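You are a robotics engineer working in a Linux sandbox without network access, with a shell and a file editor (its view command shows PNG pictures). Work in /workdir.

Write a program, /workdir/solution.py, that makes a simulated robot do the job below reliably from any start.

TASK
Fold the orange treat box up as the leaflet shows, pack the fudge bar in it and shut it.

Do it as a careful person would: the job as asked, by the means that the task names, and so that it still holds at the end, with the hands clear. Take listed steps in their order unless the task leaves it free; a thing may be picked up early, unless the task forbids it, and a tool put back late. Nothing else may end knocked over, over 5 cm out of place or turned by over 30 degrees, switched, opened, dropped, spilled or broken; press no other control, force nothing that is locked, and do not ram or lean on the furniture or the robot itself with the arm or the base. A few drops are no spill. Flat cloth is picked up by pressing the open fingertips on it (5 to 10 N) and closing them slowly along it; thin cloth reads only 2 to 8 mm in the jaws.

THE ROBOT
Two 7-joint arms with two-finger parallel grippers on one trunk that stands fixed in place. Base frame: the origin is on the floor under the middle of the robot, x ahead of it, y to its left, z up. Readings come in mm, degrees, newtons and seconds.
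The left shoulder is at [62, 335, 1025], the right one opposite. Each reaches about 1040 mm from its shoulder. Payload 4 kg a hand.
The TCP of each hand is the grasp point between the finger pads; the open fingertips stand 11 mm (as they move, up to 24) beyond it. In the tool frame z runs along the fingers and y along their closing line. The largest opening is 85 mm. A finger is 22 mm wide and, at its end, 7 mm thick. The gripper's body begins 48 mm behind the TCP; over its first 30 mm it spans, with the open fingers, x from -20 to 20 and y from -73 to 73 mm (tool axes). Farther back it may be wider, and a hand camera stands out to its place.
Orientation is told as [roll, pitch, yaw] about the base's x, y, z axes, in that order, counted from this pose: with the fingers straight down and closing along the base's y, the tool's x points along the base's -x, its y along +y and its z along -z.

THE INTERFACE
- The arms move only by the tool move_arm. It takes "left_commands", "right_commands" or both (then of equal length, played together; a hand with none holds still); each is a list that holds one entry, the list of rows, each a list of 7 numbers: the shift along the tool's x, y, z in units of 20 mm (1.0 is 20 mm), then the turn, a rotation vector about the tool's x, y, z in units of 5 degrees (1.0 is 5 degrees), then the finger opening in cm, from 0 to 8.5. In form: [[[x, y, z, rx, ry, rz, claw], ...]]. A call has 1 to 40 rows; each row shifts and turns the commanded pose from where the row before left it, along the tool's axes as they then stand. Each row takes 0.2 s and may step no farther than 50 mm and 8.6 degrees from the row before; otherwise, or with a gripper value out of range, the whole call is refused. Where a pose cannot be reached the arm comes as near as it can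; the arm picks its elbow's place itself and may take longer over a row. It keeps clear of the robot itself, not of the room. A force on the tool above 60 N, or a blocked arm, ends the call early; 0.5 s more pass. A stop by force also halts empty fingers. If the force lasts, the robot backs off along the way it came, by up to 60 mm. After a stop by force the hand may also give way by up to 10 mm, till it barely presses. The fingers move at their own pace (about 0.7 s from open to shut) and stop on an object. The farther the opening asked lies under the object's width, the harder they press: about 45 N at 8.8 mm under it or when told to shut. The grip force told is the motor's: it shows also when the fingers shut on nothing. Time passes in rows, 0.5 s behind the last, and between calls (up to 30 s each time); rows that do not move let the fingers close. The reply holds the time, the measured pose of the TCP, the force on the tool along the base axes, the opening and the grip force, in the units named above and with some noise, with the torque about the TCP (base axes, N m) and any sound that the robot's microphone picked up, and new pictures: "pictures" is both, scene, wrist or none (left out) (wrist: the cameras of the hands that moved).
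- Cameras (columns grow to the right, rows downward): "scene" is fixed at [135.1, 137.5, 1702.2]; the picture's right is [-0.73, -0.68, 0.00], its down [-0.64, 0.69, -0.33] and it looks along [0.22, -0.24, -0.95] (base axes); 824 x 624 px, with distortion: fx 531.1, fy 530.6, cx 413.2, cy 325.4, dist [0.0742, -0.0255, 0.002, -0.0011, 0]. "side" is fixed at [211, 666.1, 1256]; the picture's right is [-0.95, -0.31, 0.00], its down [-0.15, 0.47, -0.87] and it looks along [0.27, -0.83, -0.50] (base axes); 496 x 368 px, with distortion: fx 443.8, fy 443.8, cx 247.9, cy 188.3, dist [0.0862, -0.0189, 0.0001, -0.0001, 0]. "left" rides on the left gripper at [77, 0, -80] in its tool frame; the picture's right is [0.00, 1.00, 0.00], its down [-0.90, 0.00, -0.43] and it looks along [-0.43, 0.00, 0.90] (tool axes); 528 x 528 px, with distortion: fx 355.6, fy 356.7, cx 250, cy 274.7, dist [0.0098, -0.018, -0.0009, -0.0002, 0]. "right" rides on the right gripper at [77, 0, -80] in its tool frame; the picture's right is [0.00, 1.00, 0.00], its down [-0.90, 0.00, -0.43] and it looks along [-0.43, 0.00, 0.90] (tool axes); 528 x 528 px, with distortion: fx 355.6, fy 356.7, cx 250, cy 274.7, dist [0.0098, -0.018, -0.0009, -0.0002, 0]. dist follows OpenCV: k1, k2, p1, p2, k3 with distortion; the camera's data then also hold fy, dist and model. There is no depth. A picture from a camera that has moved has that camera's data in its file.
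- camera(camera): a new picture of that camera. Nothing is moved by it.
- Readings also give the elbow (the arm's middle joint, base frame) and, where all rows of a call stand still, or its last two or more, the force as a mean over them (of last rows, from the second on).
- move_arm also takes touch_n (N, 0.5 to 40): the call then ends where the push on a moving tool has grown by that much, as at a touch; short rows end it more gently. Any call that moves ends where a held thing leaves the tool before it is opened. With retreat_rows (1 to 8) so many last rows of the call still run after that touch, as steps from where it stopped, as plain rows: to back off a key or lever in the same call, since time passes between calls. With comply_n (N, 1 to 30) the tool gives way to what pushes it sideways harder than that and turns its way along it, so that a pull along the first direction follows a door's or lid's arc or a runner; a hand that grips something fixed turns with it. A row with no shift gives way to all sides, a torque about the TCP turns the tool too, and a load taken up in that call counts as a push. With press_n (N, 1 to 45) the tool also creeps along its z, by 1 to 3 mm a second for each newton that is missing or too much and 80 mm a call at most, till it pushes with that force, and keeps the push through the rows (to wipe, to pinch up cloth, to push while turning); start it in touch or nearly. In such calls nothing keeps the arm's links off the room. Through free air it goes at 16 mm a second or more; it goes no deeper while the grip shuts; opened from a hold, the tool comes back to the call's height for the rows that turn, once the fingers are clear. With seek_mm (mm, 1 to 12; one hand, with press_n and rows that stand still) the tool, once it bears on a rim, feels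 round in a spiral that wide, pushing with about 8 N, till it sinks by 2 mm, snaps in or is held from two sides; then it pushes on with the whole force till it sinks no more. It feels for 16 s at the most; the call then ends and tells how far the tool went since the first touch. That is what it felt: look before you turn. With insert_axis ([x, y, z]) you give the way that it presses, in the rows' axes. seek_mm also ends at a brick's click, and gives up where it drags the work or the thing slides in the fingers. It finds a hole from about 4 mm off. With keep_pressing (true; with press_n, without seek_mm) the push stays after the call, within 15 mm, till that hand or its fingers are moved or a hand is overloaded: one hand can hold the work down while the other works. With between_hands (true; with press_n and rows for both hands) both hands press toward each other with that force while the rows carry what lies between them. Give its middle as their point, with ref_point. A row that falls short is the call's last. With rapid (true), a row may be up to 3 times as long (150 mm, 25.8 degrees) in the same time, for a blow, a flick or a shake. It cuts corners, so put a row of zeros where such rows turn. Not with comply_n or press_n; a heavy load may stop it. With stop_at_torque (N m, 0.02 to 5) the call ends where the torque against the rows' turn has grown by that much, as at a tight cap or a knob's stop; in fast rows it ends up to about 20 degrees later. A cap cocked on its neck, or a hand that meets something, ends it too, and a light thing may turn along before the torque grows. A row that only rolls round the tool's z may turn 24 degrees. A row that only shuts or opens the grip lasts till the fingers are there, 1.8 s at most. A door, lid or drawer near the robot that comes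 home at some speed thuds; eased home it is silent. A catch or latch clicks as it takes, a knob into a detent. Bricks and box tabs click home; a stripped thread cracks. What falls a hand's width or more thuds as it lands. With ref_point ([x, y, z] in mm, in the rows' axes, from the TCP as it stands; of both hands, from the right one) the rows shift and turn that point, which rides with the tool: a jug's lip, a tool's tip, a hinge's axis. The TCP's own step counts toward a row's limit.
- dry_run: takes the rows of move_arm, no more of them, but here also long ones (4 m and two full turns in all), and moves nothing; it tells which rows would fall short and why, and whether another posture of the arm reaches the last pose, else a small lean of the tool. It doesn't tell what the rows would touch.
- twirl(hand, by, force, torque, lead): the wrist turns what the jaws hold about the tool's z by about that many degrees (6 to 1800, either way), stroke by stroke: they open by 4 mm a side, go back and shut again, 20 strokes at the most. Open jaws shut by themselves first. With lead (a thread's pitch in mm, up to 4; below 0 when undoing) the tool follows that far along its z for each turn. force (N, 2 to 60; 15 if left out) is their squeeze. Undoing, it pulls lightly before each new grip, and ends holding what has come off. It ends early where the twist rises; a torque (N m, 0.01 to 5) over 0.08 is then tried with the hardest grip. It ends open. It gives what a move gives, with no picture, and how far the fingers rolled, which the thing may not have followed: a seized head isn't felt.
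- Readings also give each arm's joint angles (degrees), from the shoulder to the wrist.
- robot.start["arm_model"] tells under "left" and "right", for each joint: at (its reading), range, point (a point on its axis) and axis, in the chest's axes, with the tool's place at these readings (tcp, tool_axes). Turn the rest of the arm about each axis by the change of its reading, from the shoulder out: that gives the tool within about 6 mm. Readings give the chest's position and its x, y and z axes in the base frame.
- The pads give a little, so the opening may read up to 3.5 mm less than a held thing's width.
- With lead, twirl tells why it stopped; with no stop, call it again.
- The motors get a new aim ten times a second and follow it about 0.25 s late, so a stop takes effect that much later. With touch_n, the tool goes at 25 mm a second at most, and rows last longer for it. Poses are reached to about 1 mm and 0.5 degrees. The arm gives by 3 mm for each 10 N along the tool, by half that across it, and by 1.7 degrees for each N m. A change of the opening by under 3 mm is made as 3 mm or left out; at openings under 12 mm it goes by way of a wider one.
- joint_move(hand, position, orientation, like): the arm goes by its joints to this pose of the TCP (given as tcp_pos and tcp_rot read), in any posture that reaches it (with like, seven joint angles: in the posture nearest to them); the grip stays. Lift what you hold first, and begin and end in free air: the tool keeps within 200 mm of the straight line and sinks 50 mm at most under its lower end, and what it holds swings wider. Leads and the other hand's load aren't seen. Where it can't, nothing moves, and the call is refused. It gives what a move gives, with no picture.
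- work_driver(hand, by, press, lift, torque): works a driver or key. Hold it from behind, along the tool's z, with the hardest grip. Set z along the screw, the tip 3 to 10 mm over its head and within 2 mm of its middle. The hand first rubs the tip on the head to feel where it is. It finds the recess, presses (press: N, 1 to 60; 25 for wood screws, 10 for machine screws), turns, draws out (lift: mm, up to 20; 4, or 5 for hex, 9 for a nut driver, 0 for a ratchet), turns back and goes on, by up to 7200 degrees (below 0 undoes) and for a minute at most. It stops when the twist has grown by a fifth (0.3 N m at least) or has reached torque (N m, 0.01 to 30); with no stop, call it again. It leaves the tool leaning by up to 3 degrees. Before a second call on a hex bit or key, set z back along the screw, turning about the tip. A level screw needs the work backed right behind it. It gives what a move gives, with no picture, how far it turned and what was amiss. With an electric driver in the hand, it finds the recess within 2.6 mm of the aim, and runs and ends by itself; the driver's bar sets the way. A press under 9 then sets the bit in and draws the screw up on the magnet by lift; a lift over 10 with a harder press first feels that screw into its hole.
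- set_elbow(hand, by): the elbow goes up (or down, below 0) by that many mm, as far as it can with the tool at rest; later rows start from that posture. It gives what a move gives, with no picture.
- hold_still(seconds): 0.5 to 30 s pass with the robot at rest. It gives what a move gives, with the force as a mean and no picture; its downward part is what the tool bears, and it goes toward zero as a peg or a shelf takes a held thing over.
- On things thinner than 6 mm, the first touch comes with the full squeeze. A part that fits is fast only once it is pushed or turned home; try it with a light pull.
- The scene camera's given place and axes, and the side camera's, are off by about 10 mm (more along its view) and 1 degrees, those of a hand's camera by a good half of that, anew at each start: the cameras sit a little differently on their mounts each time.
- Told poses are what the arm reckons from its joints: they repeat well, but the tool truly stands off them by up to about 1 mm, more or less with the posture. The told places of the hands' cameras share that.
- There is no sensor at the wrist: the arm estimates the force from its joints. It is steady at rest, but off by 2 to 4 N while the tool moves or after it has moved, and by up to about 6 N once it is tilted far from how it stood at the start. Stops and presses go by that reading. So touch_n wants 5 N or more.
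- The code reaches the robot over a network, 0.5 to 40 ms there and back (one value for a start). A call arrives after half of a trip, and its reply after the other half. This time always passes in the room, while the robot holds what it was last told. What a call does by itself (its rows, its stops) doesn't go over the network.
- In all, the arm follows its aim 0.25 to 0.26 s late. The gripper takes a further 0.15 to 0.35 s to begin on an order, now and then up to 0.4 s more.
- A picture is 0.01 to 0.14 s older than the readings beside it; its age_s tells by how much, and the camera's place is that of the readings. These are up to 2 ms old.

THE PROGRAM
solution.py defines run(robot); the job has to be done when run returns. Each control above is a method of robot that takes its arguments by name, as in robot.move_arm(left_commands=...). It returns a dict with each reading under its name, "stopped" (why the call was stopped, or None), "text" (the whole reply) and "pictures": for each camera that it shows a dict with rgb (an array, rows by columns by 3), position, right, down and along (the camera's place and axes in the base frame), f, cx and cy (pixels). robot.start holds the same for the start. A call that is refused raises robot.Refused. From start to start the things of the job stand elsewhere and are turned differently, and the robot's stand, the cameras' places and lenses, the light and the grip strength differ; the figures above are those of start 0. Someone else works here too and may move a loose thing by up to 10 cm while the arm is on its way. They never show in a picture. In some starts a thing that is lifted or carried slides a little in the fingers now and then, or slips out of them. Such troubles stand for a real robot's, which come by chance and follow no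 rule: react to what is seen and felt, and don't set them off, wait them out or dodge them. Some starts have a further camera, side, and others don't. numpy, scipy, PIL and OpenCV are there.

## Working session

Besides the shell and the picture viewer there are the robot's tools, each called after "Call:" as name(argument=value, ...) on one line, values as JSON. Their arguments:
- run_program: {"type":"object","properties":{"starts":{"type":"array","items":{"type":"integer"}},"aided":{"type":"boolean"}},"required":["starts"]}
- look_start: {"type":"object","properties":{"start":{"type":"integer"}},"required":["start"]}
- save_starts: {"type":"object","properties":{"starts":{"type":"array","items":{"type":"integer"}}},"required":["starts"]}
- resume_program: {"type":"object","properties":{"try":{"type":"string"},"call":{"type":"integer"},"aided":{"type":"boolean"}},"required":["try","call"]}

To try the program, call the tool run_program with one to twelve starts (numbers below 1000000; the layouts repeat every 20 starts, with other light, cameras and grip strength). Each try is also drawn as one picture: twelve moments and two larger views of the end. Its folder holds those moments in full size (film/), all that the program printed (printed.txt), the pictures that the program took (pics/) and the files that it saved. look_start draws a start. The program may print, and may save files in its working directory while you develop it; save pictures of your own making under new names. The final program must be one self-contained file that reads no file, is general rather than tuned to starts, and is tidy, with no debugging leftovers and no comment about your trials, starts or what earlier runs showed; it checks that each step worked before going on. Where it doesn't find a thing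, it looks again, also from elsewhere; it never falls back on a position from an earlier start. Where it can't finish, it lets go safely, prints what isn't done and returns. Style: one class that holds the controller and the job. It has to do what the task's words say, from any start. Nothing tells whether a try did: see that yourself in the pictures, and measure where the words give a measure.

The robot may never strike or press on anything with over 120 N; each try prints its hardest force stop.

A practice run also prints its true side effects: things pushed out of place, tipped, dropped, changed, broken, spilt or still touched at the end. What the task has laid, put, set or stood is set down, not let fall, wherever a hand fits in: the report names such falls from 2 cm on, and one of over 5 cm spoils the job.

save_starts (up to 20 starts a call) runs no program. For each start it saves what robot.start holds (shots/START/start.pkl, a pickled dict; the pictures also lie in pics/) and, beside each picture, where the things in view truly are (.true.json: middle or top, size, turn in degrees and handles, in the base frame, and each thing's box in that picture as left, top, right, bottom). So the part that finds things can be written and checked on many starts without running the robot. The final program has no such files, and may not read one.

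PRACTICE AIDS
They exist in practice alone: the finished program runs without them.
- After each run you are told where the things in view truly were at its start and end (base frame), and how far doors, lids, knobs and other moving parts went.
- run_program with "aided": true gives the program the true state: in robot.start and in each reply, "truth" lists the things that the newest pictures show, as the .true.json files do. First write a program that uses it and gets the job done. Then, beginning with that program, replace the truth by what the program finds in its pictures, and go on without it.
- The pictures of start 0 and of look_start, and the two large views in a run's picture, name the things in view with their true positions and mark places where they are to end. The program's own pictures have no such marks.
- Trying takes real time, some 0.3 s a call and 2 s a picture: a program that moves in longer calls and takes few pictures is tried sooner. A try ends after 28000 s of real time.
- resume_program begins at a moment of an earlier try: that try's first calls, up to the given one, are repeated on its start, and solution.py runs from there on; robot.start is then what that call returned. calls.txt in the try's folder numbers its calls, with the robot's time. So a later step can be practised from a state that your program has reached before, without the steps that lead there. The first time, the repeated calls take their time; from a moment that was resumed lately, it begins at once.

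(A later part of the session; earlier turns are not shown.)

```bash
cd /workdir; cat src/a_geom.py src/b_vis.py
```

```text
"""Folds the flat treat box up, packs the fudge bar in it and shuts it.

Lengths are in mm, angles in degrees. The box frame lies on the table under the middle of the
box's floor: x runs to the right, y toward the lid. Side 1 is the right one, side -1 the left.

A hand pose is [x, y, z of the fingertips, lean toward x, lean toward y, yaw, opening].
A state is a dict of the box's place, its hinge angles and the hand cameras' mounting errors.
"""
import collections
import itertools
import re

import cv2
import numpy as np
from scipy.spatial.transform import Rotation

LEFT, RIGHT = 'left', 'right'
HAND = {-1: LEFT, 1: RIGHT}
SHOULDER = {LEFT: (62, 335), RIGHT: (62, -335)}
POSTURE = [0, 20, -25, 88, 10, 74]      # elbow up, wrist unbent; the last joint is added to it
WRIST_REACH = (290, 700)                # least and most, from the shoulder
FINGERS_DOWN = np.diag([-1.0, 1.0, -1.0])
MOUNT = {hand: [(hand, k) for k in range(6)] for hand in HAND.values()}
MOUNT_SPREAD = {key: spread for keys in MOUNT.values() for key, spread in zip(keys, (4, 4, 8, 0.4, 0.4, 0.4))}

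CARD = 2.8                              # thickness
FUDGE = (100, 48, 22)
SQUARE = -90                            # the box's yaw with its lid away from the robot
WORK_DEPTH = 400                        # of the strip along the table's edge that the work keeps to
RAISING_Y = -70                         # where the front and back walls are raised
FOLDING_PLACE = (487, 0)                # where both arms have room for the later folds
TRIES = 5                               # at each step
CELL = 4                                # of the table map
MAP_X, MAP_Y = np.arange(100, 900, CELL), np.arange(-560, 480, CELL)


def vec(*values):
    return np.array(values, float)


def sin(angle):
    return np.sin(np.radians(angle))


def cos(angle):
    return np.cos(np.radians(angle))


def bearing(x, y):
    return np.degrees(np.arctan2(y, x))


def wrap(angle, turn=360):
    return (angle + turn / 2) % turn - turn / 2


def arc(start, end, step):
    """Angles from just past start to end, at most step apart."""
    return np.linspace(start, end, int(np.ceil(abs(end - start) / step)) + 1)[1:]


def rotation(x, y, z):
    """The matrix of a rotation vector."""
    return cv2.Rodrigues(np.radians(vec(x, y, z)))[0]


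# ---------------------------------------------------------------------------------- the hands

def tip_length(opening):
    """How far the fingertips stand beyond the TCP."""
    return np.sqrt(57.5 ** 2 - (opening / 2 - 5.5) ** 2) - 33


def tool_axes(pose):
    return rotation(-pose[4], pose[3], 0) @ rotation(0, 0, pose[5]) @ FINGERS_DOWN


def tcp(pose):
    return pose[:3] - tool_axes(pose)[:, 2] * tip_length(pose[6])


def easy_yaw(hand, place):
    """The yaw at which the last joint is in the middle of its range."""
    return bearing(*(place[:2] - vec(*SHOULDER[hand]))) + (180 if hand == LEFT else -180)


def row(start, end):
    """The move_arm row that leads from one pose to the next."""
    axes = tool_axes(start).T
    turn = Rotation.from_matrix(axes @ tool_axes(end)).as_rotvec(degrees=True)
    return np.r_[axes @ (tcp(end) - tcp(start)) / 20, turn / 5, end[6] / 10].tolist()


# ------------------------------------------------------------------------------------ the box

def cut_panels():
    """The flat blank: each panel's parent, hinge point, outward direction and outline."""
    def mirrored(half):
        return half + [(-x, y) for x, y in reversed(half) if x]

    def upright(half):
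        return half + [(x, -y) for x, y in reversed(half)]

    panels = {
        'floor': (None, (0, 0), (0, 0), mirrored([(88.2, -52.5), (88.2, 52.5)])),
        'front': ('floor', (0, -52.5), (0, -1),
                  mirrored([(85, -52.5), (85, -101.5), (11, -101.5), (8, -94), (0, -90.5)])),
        'back': ('floor', (0, 52.5), (0, 1), mirrored([(85, 52.5), (85, 101.6)])),
        'lid': ('back', (0, 101.6), (0, 1), mirrored([(77, 101.6), (77, 203.2)])),
        'tuck': ('lid', (0, 203.2), (0, 1),
                 mirrored([(72.5, 203.2), (72.5, 226), (69.8, 236), (62.5, 243.3), (52.5, 246)])),
    }
    ear = [(85, 55.5), (130, 55.5), (133, 58.5), (133, 83.5), (109.5, 98.2), (85, 99.3)]
    for side, name in HAND.items():
        for part, parent, hinge, outline in (
                ('front ear', 'front', 85, [(x, -y) for x, y in ear]),
                ('back ear', 'back', 85, ear),
                ('outer', 'floor', 88.2, upright([(88.2, 54), (137.3, 54)])),
                ('top', name + ' outer', 137.3, upright([(137.3, 50.5), (144.2, 50)])),
                ('inner', name + ' top', 144.2, upright([
                    (144.2, 50), (191.6, 46.5), (191.6, 38), (194.3, 35.5), (194.3, 19.5), (191.6, 17)])),
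                ('wing', 'lid', 77, [
                    (77, 103), (88, 108), (99, 116.5), (110, 131.5), (116.6, 148), (116.6, 184), (77, 196.5)])):
            panels[f'{name} {part}'] = (
                parent, (side * hinge, 0), (side, 0), [(side * x, y) for x, y in outline])
    return {name: (parent, vec(*hinge, 0), vec(*outward, 0), np.array(outline, float))
            for name, (parent, hinge, outward, outline) in panels.items()}


def rim_samples(spacing=4):
    """Points along the panels' outlines: the panel's number, the place and the outward normal."""
    samples = []
    for number, (*_, outline) in enumerate(PANELS.values()):
        sense = np.sign(cv2.contourArea(outline.astype(np.float32), True))
        for start, end in zip(outline, np.roll(outline, -1, 0)):
            length = np.linalg.norm(end - start)
            along, count = (end - start) / length, int(length / spacing)
            samples += [(number, *(start + along * length * (k + 0.5) / count), 0,
                         sense * along[1], -sense * along[0], 0) for k in range(count)]
    samples = np.array(samples)
    return samples[:, 0].astype(int), samples[:, 1:4], samples[:, 4:]


PANELS = cut_panels()
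HINGES = list(PANELS)[1:]
SLABS = [np.array([(x, y, z) for x, y in outline for z in (-CARD / 2, CARD / 2)])
         for *_, outline in PANELS.values()]
RIM_PANEL, RIM_POINT, RIM_NORMAL = rim_samples()


def panel_frames(state):
    """The rotations and shifts that take each panel from the flat drawing to the base frame."""
    frames = {'floor': (rotation(0, 0, state['yaw']), vec(state['x'], state['y'], state['z'] + CARD / 2))}
    for name in HINGES:
        parent, hinge, outward, _ = PANELS[name]
        turn = rotation(outward[1] * state[name], -outward[0] * state[name], 0)
        axes, shift = frames[parent]
        frames[name] = axes @ turn, shift + axes @ (hinge - turn @ hinge)
    return [np.array(part) for part in zip(*frames.values())]


def box_solids(state):
    return [slab @ axes.T + shift for slab, axes, shift in zip(SLABS, *panel_frames(state))]


def fudge_solids(state):
    corners = np.array(list(itertools.product((-0.5, 0.5), (-0.5, 0.5), (0, 1)))) * FUDGE
    return [corners @ rotation(0, 0, state['yaw']).T + (state['x'], state['y'], state['z'])]


def filled(shape, outlines):
    """A mask with the convex hulls of these sets of (column, row) points filled in."""
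    mask = np.zeros(shape, np.uint8)
    for points in outlines:
        hull = cv2.convexHull(np.round(np.clip(points, -3000, 3000) * 16).astype(np.int32))
        cv2.fillConvexPoly(mask, hull, 1, shift=4)
    return mask


def footprint(solids):
    """The cells of the table map that lie under these solids."""
    return filled((len(MAP_Y), len(MAP_X)), [(s[:, :2] - (MAP_X[0], MAP_Y[0])) / CELL for s in solids])


# ------------------------------------------------------------------------------- the pictures

def table_colour(picture):
    """The colour of the table in a picture that shows much of it."""
    rgb = picture['rgb'][::4, ::4].astype(np.float32) + 4
    return np.median(rgb[rgb[..., 2] >= np.percentile(rgb[..., 2], 65)], axis=0)


def read_picture(hand, picture, white):
    """Adds to a hand camera's picture which of its pixels are card, fudge wrapper or bare table."""
    rgb = picture['rgb'].astype(np.float32) + 4
    r, g, b = np.log(cv2.GaussianBlur(rgb, (0, 0), 0.8) / white).transpose(2, 0, 1)
    card = (r - b > 0.75) & (r - g > 0.33) & (r > -2)
    fudge = (b - g > 0.16) & (b > -1.7)
    light = (b > -1.3) & (r - b < 0.4) & ~fudge
    view = dict(picture, hand=hand, blue=rgb[..., 2] / white[2].item(),
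                axes=np.array([picture[k] for k in ('right', 'down', 'along')], float))
    for name, mask in (('card', card), ('fudge', fudge), ('light', light)):
        view[name] = mask.astype(np.float32)
    return view


def project(view, state, points):
    """The pixels at which a view shows these points of the base frame."""
    mount = [state[key] for key in MOUNT[view['hand']]]
    local = ((points - view['position']) @ view['axes'].T - mount[:3]) @ rotation(*mount[3:])
    depth = np.maximum(local[..., 2], 1)
    x, y = local[..., 0] / depth, local[..., 1] / depth
    k1, k2, p1, p2, k3 = view['dist']
    r2 = np.minimum(x * x + y * y, 1.3)
    gain = 1 + r2 * (k1 + r2 * (k2 + r2 * k3)) + 2 * np.clip(p1 * y + p2 * x, -0.01, 0.01)
    return np.stack([view['f'] * (x * gain + p2 * r2) + view['cx'],
                     view['fy'] * (y * gain + p1 * r2) + view['cy']], -1)


def sample(image, pixels):
    pixels = np.clip(pixels, -1e4, 1e4).astype(np.float32)
    return cv2.remap(image, pixels[..., 0], pixels[..., 1], cv2.INTER_LINEAR)


def silhouette(view, state, solids, shrink=1):
    pixels = (project(view, state, np.vstack(solids)) + 0.5) / shrink - 0.5
    shape = [size // shrink for size in view['blue'].shape]
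    return filled(shape, np.split(pixels, np.cumsum([len(s) for s in solids[:-1]], dtype=int)))


def misfit(views, state):
    """The share of a band along the box's silhouette that shows table inside it or card outside."""
    wrong = seen = 0
    for view in views:
        mask = silhouette(view, state, box_solids(state))
        inside, outside = (abs(cv2.distanceTransform(part, cv2.DIST_L2, 3) - 12) < 6 for part in (mask, 1 - mask))
        wrong += view['light'][inside].sum() + view['card'][outside].sum()
        seen += (view['light'] + view['card'])[inside | outside].sum()
    return wrong / max(seen, 3000)


def map_table(views, state, height=0):
    """For each cell of a level plane, the share of views that show card, fudge and bare table, and
    its brightness in blue."""
    cells = np.stack([*np.meshgrid(MAP_X, MAP_Y), np.full((len(MAP_Y), len(MAP_X)), state['z'] + height)], -1)
    pixels = [project(view, state, cells) for view in views]
    votes = {name: sum(sample(view[name], at) for view, at in zip(views, pixels))
             for name in ('card', 'fudge', 'light')}
    shares = {name: count / np.maximum(sum(votes.values()), 1) for name, count in votes.items()}
    blue = np.array([sample(view['blue'], at) for view, at in zip(views, pixels)])
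    return dict(shares, blue=blue.sum(0) / np.maximum((blue > 0).sum(0), 1))


def match_outline(evidence, solids, state, yaws):
    """The place and yaw at which a shape fills most of what the map shows of it and is bare
    around; with a score from 0 to 1."""
    half, best = 70, dict(score=-np.inf)
    padded = cv2.copyMakeBorder(evidence, half, half, half, half, cv2.BORDER_CONSTANT)
    for yaw in yaws:
        parts = solids(dict(state, x=0, y=0, yaw=yaw))
        inside = filled((2 * half + 1,) * 2, [s[:, :2] / CELL + half for s in parts])
        ring = cv2.dilate(inside, np.ones((9, 9), np.uint8)) - inside
        scores = cv2.matchTemplate(padded, np.float32(inside / inside.sum() - ring / ring.sum()), cv2.TM_CCORR)
        _, score, _, (column, line) = cv2.minMaxLoc(scores)
        if score > best['score']:
            best = dict(score=score, x=float(MAP_X[column]), y=float(MAP_Y[line]), yaw=float(yaw))
    return best.pop('score'), best


def search(views, state, solids, colour, grids, shrink=2, inertia=1):
    """Tries each grid of values in turn and keeps those whose silhouette holds most of a colour.
    A change has to gain inertia pixels for each mm or degree."""
    evidence = [cv2.resize(view[colour] - view['light'], None, fx=1 / shrink, fy=1 / shrink,
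                           interpolation=cv2.INTER_AREA) for view in views]
    expected = state

    def merit(trial, keys):
        parts = solids(trial)
        held = sum(np.vdot(silhouette(view, trial, parts, shrink), e) for view, e in zip(views, evidence))
        return held * shrink ** 2 - inertia * sum(abs(trial[key] - expected[key]) for key in keys)

    for grid in grids:
        trials = [state] + [{**state, **dict(zip(grid, values))} for values in itertools.product(*grid.values())]
        state = max(trials, key=lambda trial: merit(trial, grid))
    return state


def match_edges(view, state, reach):
    """Pairs the points on the box's silhouette with the card's edges up to reach pixels away.
    Gives the paired points' panels, places, normals in the picture and edge pixels, and the
    number of points that should have had an edge."""
    axes, shifts = panel_frames(state)
    axes = axes[RIM_PANEL]
    points = np.einsum('nij,nj->ni', axes, RIM_POINT) + shifts[RIM_PANEL]
    outward, face = np.einsum('nij,nj->ni', axes, RIM_NORMAL), axes[:, :, 2]
    pixels = project(view, state, points)
    along, out, up = (project(view, state, points + step) - pixels
                      for step in (np.cross(face, outward), outward, face))
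    normal = along[:, ::-1] * (1, -1) / np.maximum(np.linalg.norm(along, axis=1), 1e-6)[:, None]
    normal *= np.sign((normal * out).sum(1))[:, None]
    lift = np.sign((normal * up).sum(1))[:, None] * CARD / 2
    pixels += lift * up

    mask = silhouette(view, state, box_solids(state))
    free = ~sample(mask, pixels[:, None] + normal[:, None] * vec(2.5, 4, 7)[:, None]).any(1)
    offsets = np.arange(-reach - 5, reach + 5.1, 0.5)
    line = pixels[:, None] + normal[:, None] * offsets[:, None]
    blue, card, light = (sample(view[name], line) for name in ('blue', 'card', 'light'))
    middle = np.arange(10, len(offsets) - 10)
    slope = np.gradient(cv2.GaussianBlur(blue, (5, 1), 0), axis=1)
    is_edge = (np.maximum(card[:, middle - 5], card[:, middle - 10]) * light[:, middle + 6] > 0.4) & (
        slope[:, middle] >= np.maximum(slope[:, middle - 1], slope[:, middle + 1]))
    strength = slope[:, middle] * is_edge / (1 + (offsets[middle] / reach) ** 2)
    found = np.flatnonzero(free & (strength.max(1) > 0.015))
    peak = middle[strength[found].argmax(1)]
    before, at, after = (slope[found, peak + k] for k in (-1, 0, 1))
    offset = offsets[peak] + 0.25 * (after - before) / np.maximum(2 * at - before - after, 1e-6)
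    in_sight = free & ((card + light)[:, [0, -1]].min(1) > 0.5)
    return (RIM_PANEL[found], RIM_POINT[found] + lift[found] * (0, 0, 1), normal[found],
            pixels[found] + normal[found] * offset[:, None]), max(in_sight.sum(), len(found))


def fit(views, state, spread, reaches=(12, 8, 5, 3, 3)):
    """Adjusts the values named in spread, each by about that much at most, till the box's
    silhouette lies on the card's edges. Gives the state and the share of the outline that fits."""
    keys, expected = list(spread), state
    stiffness = 1 / vec(*spread.values()) ** 2
    for reach in reaches:
        matches, counts = zip(*(match_edges(view, state, reach) for view in views))

        def misses(trial):
            axes, shifts = panel_frames(trial)
            return np.concatenate([
                ((project(view, trial, np.einsum('nij,nj->ni', axes[panel], point) + shifts[panel]) - edge)
                 * normal).sum(1) for view, (panel, point, normal, edge) in zip(views, matches)])

        miss = misses(state)
        slopes = np.array([(misses({**state, key: state[key] + 0.1}) - miss) / 0.1 for key in keys])
        drift, step = vec(*(state[key] - expected[key] for key in keys)), np.zeros(len(keys))
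        for _ in range(4):
            weighted = slopes / (1 + ((miss + step @ slopes) * 3 / reach) ** 2)
            step = -np.linalg.solve(weighted @ slopes.T + np.diag(stiffness), weighted @ miss + stiffness * drift)
        state = {**state, **{key: state[key] + change for key, change in zip(keys, step)}}
    return state, (abs(misses(state)) < 1.5).sum() / max(sum(counts), 60)
```

```bash
cd /workdir; cat src/c_ctl.py
```

```text
class BoxFolder:
    """The controller and the job. A step that goes wrong raises RuntimeError."""

    def __init__(self, robot):
        self.robot, self.reply = robot, robot.start
        self.aim = {hand: vec(0, 0, 0, 0, 0, 0, 85) for hand in HAND.values()}
        self.state = dict.fromkeys([*HINGES, *MOUNT[LEFT], *MOUNT[RIGHT]], 0.0)
        self.state.update(x=400.0, y=0.0, z=740.0, yaw=SQUARE)      # first guesses, to be measured
        self.table = dict.fromkeys(HAND.values(), self.state['z'])  # its height as each arm reckons it
        self.edge = None            # x of the table's near edge
        self.bare = None            # map of the free table
        self.fudge = None           # its x, y, z and yaw
        self.hold = None            # the opening at which the fingers hold it gently
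        self.place = None           # where the box is to stand for the next steps
        self.white = {}             # the table's colour in each camera
        self.views = []
        self.doubted = vec(0, 0, 0)   # the box's place when a picture last seemed to belie it
        self.calibrated = False
        self.clicks = 0             # heard so far
        self.clicked = set()        # the sides whose tabs have clicked home
        self.tries = collections.Counter()
        self.task = 'finding the box and the fudge bar'
        self.read_aims()

    # ------------------------------------------------------------------------------- moving

    def measured(self, hand):
        """The pose in which the hand stands, with the yaw and opening in keeping with its aim."""
        pose = self.aim[hand].copy()
        axes = Rotation.from_euler('xyz', self.reply[hand + '_tcp_rot'], degrees=True).as_matrix() @ FINGERS_DOWN
        sideways = max(np.hypot(*axes[:2, 2]), 1e-9)
        pose[3:5] = -axes[:2, 2] / sideways * bearing(-axes[2, 2], sideways)
        upright = rotation(pose[4], -pose[3], 0) @ axes @ FINGERS_DOWN
        pose[5] += wrap(bearing(*upright[:2, 0]) - pose[5])
        pose[:3] = self.reply[hand + '_tcp_pos'] + axes[:, 2] * tip_length(pose[6])
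        return pose

    def read_aims(self):
        self.aim = {hand: self.measured(hand) for hand in self.aim}

    def force(self, hand):
        return np.array(self.reply[hand + '_wrist_force'], float)

    def table_pose(self, hand, point, lean=(0, 0), yaw=0, opening=0):
        """A pose from a point of the base frame whose z counts from the table."""
        point = vec(point[0], point[1], point[2] + self.table[hand])
        easy = easy_yaw(hand, point)
        return vec(*point, *lean, easy + wrap(yaw - easy), opening)

    def pose(self, hand, point, lean=(0, 0), spin=0, opening=0, tool_point=(0, 0, 0), box=None):
        """The pose that has a point of the tool, counted from between the fingertips, at a point of
        the box frame. At spin 0 the camera is toward the box's front, at 90 toward its right."""
        box = box or self.state
        axes = rotation(0, 0, box['yaw'])
        pose = self.table_pose(hand, axes @ vec(*point) + (box['x'], box['y'], 0), axes[:2, :2] @ vec(*lean),
                               spin + box['yaw'] - SQUARE, opening)
        pose[:3] -= tool_axes(pose) @ vec(*tool_point)
        return pose

    def move(self, left=(), right=(), step=35, turn=8, carrying=False, **options):
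        """Leads the hands through lists of poses, in rows of at most step and turn. Card that slides
        from the fingers is no reason to stop. Tells whether a touch ended the move."""
        paths = {hand: list(path) for hand, path in ((LEFT, left), (RIGHT, right)) if len(path)}
        tracks = {hand: [self.aim[hand]] for hand in paths}
        for k in range(max(map(len, paths.values()))):
            legs = {hand: (tracks[hand][-1], path[min(k, len(path) - 1)]) for hand, path in paths.items()}
            count = max(max(1, np.linalg.norm(b[:3] - a[:3]) / step, np.linalg.norm(tcp(b) - tcp(a)) / 48,
                            (np.linalg.norm(b[3:5] - a[3:5]) + abs(b[5] - a[5])) / turn) for a, b in legs.values())
            for hand, (a, b) in legs.items():
                tracks[hand] += list(np.linspace(a, b, int(np.ceil(count)) + 1)[1:])
        total = len(next(iter(tracks.values()))) - 1
        for first in range(0, total, 40):
            last = min(first + 40, total)
            rows = {hand + '_commands': [[row(*track[k:k + 2]) for k in range(first, last)]]
                    for hand, track in tracks.items()}
            self.reply = self.robot.move_arm(**rows, **options)
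            self.clicks += self.reply['text'].count('click')
            stopped, short = self.reply['stopped'], 'out of reach' in self.reply['text']
            if not stopped and not short:
                self.aim.update({hand: track[last] for hand, track in tracks.items()})
                continue
            number = re.search(r'row (\d+)', self.reply['text'])
            reached = min(first + int(number.group(1)), last) if number else last
            rest = {hand: tracks[hand][reached:] if hand in tracks else [aim] for hand, aim in self.aim.items()}
            self.aim.update({hand: rest[hand][0] for hand in rest})
            self.aim.update({hand: self.measured(hand) for hand in (rest if stopped else tracks)})
            if stopped and 'held thing' in stopped and not carrying:
                return self.move(**rest, step=step, turn=turn, **options)
            if stopped and 'touch_n' in options:
                return True
            raise RuntimeError(stopped or 'a pose is out of reach')
        return False

    def go(self, hand, *poses, **options):
        return self.move(**{hand: poses}, **options)

    def approach(self, **paths):
        """Turns the hands where they are, brings them over the box, and makes sure that the box is
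        still where it was seen."""
        self.move(**{hand: [np.r_[self.aim[hand][:5], path[0][5:]]] for hand, path in paths.items()})
        self.move(**paths)
        place = vec(self.state['x'], self.state['y'], self.state['yaw'])
        if np.linalg.norm(place - self.doubted) > 6 and self.box_has_moved(list(paths)):
            self.doubted = place
            raise RuntimeError('the box is not where it was seen')

    def take_posture(self, hand, pose):
        """Goes by the joints into the standard posture at a pose in free air."""
        last_joint = (easy_yaw(hand, pose) - pose[5]) * (1 if hand == LEFT else -1)
        orientation = Rotation.from_matrix(tool_axes(pose) @ FINGERS_DOWN).as_euler('xyz', degrees=True)
        self.reply = self.robot.joint_move(hand=hand, position=tcp(pose).tolist(), orientation=orientation.tolist(),
                                           like=POSTURE + [float(last_joint)])
        self.aim[hand] = pose
        if self.reply['stopped']:
            self.read_aims()
            raise RuntimeError(self.reply['stopped'])

    def lookouts(self, x, y, apart=130, height=270):
        """The poses from which the hands' cameras look at a spot from its left and right."""
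        return {hand: self.table_pose(hand, (x, y - side * apart, height), (0, -side * 12), side * 90, 85)
                for side, hand in HAND.items()}

    def withdraw(self, poses):
        """Lifts both hands and brings them to these poses."""
        paths = {}
        for hand, pose in poses.items():
            lifted = self.aim[hand].copy()
            lifted[2] = max(lifted[2], self.table[hand] + 150)
            paths[hand] = [lifted, np.r_[pose[:5], lifted[5], pose[6]]]
        try:
            self.move(**paths)
        except RuntimeError:
            if min(aim[2] for aim in self.aim.values()) < self.state['z'] + 140:
                raise
        for hand, pose in poses.items():
            self.take_posture(hand, pose)

    def let_go(self):
        """Opens the fingers a little and draws each hand back along them."""
        for hand in sorted(self.aim, key=lambda hand: -self.aim[hand][2]):
            pose = self.measured(hand)
            if pose[2] < self.table[hand] + 200:
                pose[2] += 3
                pose[6] = min(85, self.reply[hand + '_width'] + 16)
                away = np.r_[pose[:3] - tool_axes(pose)[:, 2] * 50 + (0, 0, 30), pose[3:]]
                try:
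                    self.go(hand, *[pose] * 4, away, step=15)
                except (RuntimeError, self.robot.Refused):
                    pass

    def feel_table(self, poses):
        """Lowers the shut fingertips at these poses on the table and notes its height."""
        def at(heights):
            return {hand: [np.r_[pose[:2], heights[hand], pose[3:]]] for hand, pose in poses.items()}

        self.move(**at({hand: self.table[hand] + 20 for hand in poses}))
        if not self.move(**at({hand: self.table[hand] - 25 for hand in poses}), step=3, touch_n=7):
            raise RuntimeError('the table is not where it was seen')
        self.move(**at({hand: self.aim[hand][2] - 4 for hand in poses}), step=2)
        for hand in poses:
            self.table[hand] = self.measured(hand)[2]
        self.state['z'] = np.mean(list(self.table.values()))
        self.move(**at({hand: self.table[hand] + 40 for hand in poses}))

    # ------------------------------------------------------------------------------ looking

    def photograph(self, hands=(LEFT, RIGHT)):
        pictures = {hand: self.robot.camera(camera=hand)['pictures'][hand] for hand in hands}
        return [read_picture(hand, picture, self.white.setdefault(hand, table_colour(picture)))
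                for hand, picture in pictures.items()]

    def box_has_moved(self, hands):
        return misfit(self.photograph(hands), self.state) > 0.11

    def survey(self):
        """Finds the blank, the fudge bar and the free table."""
        height = self.state['z'] + 340
        self.move(**{hand: [np.r_[aim[:2], max(aim[2], height), aim[3:]]] for hand, aim in self.aim.items()})
        poses = self.lookouts(400, 0, 320, 340)
        for hand in sorted(poses, key=lambda hand: np.linalg.norm(poses[hand][:2] - self.aim[hand][:2])):
            self.take_posture(hand, poses[hand])
        views = self.photograph()
        for x, y in ((330, -80), (540, -80), (400, 100), (400, -220)):
            self.withdraw(self.lookouts(x, y, 130, 320))
            views += self.photograph()
            if self.find_blank(views, z=10):
                break
        else:
            raise RuntimeError('the flat box is nowhere to be seen')
        self.table = dict.fromkeys(self.table, self.state['z'])
        self.views = views
        seen = map_table(views, self.state)
        blank = footprint(box_solids(self.state))
        lines = abs(MAP_Y) < 300
        top = np.median(np.maximum(seen['blue'], 0.6 * blank)[lines], axis=0)
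        self.edge = MAP_X[3 + np.convolve(np.minimum(top, 0.8), [1] * 4 + [-1] * 4, 'valid')[:80].argmax()] + CELL / 2
        self.find_fudge()
        movable = cv2.dilate(blank | footprint(fudge_solids(self.fudge)), np.ones((11, 11), np.uint8))
        self.bare = (((seen['blue'] > 0.5) & (seen['card'] < 0.2) | (movable > 0)) & (MAP_X > self.edge)
                     & (MAP_X < self.edge + WORK_DEPTH)).astype(np.uint8)
        room = cv2.distanceTransform(self.bare & (1 - movable), cv2.DIST_L2, 3) * CELL
        spots = {}
        for side, hand in HAND.items():
            lines, columns = np.nonzero((room > 25) & (side * (MAP_Y[:, None] + 70) < -100) & (MAP_X > 360))
            best = np.hypot(MAP_X[columns] - 420, MAP_Y[lines] + 70 + side * 120).argmin()
            spots[hand] = self.table_pose(hand, (MAP_X[columns[best]], MAP_Y[lines[best]], 150), yaw=side * 90)
        self.move(**{hand: [pose] for hand, pose in spots.items()})
        self.feel_table(spots)
        self.look()

    def find_blank(self, views, **spread):
        """Looks for the flat blank all over the table, and roughly fits the cameras' mounts to it."""
        seen = map_table(views, self.state)
        score, place = match_outline(seen['card'] - seen['light'], box_solids, self.state, range(-180, 180, 5))
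        state, share = fit(views, {**self.state, **place}, dict(MOUNT_SPREAD, x=20, y=20, yaw=8, **spread),
                           (14, 10, 6, 4, 3, 3))
        found = score > 1 and share > 0.6
        if found:
            self.state = state
        return found

    def calibrate(self):
        """Fits the cameras' mounts to pictures of the flat blank, taken with the hands turned
        every way."""
        views = list(self.views)
        x, y = np.clip(np.vstack(box_solids(self.state)).mean(0)[:2], (380, -140), (460, -30))
        for turn in (100, 200):
            self.move(**{hand: [self.table_pose(
                hand, (x - 60 * sin(turn), y - side * 135, 290),
                (-10 * sin(turn), -side * 5), side * (90 + turn), 85)] for side, hand in HAND.items()})
            views += self.photograph()
        state, share = fit(views, self.state, dict(MOUNT_SPREAD, x=10, y=10, yaw=3), (16, 12, 9, 6, 4, 3, 2, 2))
        self.calibrated = share > 0.75
        if self.calibrated:
            self.state = state

    def look(self, expected=None):
        """Takes the hands out of the way and finds how the box stands. Expected holds the angles
        that the last step should have left."""
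        self.withdraw(self.lookouts(self.state['x'] - 20, np.clip(self.state['y'], -170, 100)))
        self.views = self.photograph()
        if not self.calibrated:
            self.find_blank(self.views)
            return
        self.estimate(expected or {})
        if self.lid_pitch() > 75:       # only from behind does a gap under the lid show
            self.go(LEFT, self.pose(LEFT, (-20, 95, 160), (0, 0), 180, 85))
            self.views += self.photograph([LEFT])
            self.estimate({'lid': self.state['lid']})

    def estimate(self, expected):
        """Fits the box's place and hinges to the last pictures; the search widens till the outline fits."""
        def around(state, reach, count, *keys):
            return {key: state[key] + np.linspace(-reach, reach, count) for key in keys}

        def sweeps(hinges):
            pairs = [(PANELS[hinge][0], hinge) for hinge in hinges if PANELS[hinge][0] in hinges and 'ear' not in hinge]
            return [*(dict.fromkeys(pair, range(0, 110, 12)) for pair in pairs),
                    *({hinge: range(-20, 125, 5)} for hinge in hinges)]

        def settle(state, grids, inertia):
            state = search(self.views, state, box_solids, 'card', grids, 2, inertia)
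            return fit(self.views, state, {'x': 5, 'y': 5, 'yaw': 2, **{
                hinge: 6 if hinge in bent or abs(state[hinge]) > 8 else 0.1 for hinge in HINGES}})

        guess = {**self.state, **expected}
        bent = [hinge for hinge in HINGES if hinge in expected or abs(guess[hinge]) > 8]
        state, _ = settle(guess, [*sweeps(expected), around(guess, 12, 7, 'x', 'y'), around(guess, 6, 7, 'yaw')], 8)
        state, share = settle(state, sweeps(bent), 2)
        if share < 0.8:
            for reach in (120, 40, 15):
                guess = search(self.views, guess, box_solids, 'card', [
                    around(guess, reach, 9, 'x', 'y'), around(guess, reach / 2.5, 11, 'yaw'), *sweeps(expected)], 4, 3)
            state, share = max((state, share), settle(state, sweeps(HINGES), 4), settle(guess, sweeps(bent), 4),
                               key=lambda result: result[1])
        self.state, self.share = state, share

    def spot_fudge(self, views):
        """Where the pictures show the fudge bar lying, or None."""
        start = dict(self.state, z=self.state['z'])
        seen = map_table(views, start, FUDGE[2] - 4)
        score, place = match_outline(seen['fudge'], fudge_solids, start, range(-90, 90, 15))
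        if score < 0.2:
            return None
        state = {**start, **place}
        for reach in (12, 6, 3, 2):
            grids = [{key: state[key] + np.linspace(-reach, reach, 7)} for key in ('x', 'y', 'yaw')]
            state = search(views, state, fudge_solids, 'fudge', grids, 1)
        return {key: state[key] for key in ('x', 'y', 'z', 'yaw')}

    def find_fudge(self):
        """Finds the fudge bar in the last pictures, or else from other places."""
        views = self.views
        for x, y in ((400, 130), (560, 100), (330, 0), (520, -150), (None, None)):
            self.fudge = self.spot_fudge(views)
            if self.fudge:
                return
            if x is None:
                raise RuntimeError('the fudge bar is nowhere to be seen')
            self.withdraw(self.lookouts(x, y, 170, 330))
            views = self.photograph()
```

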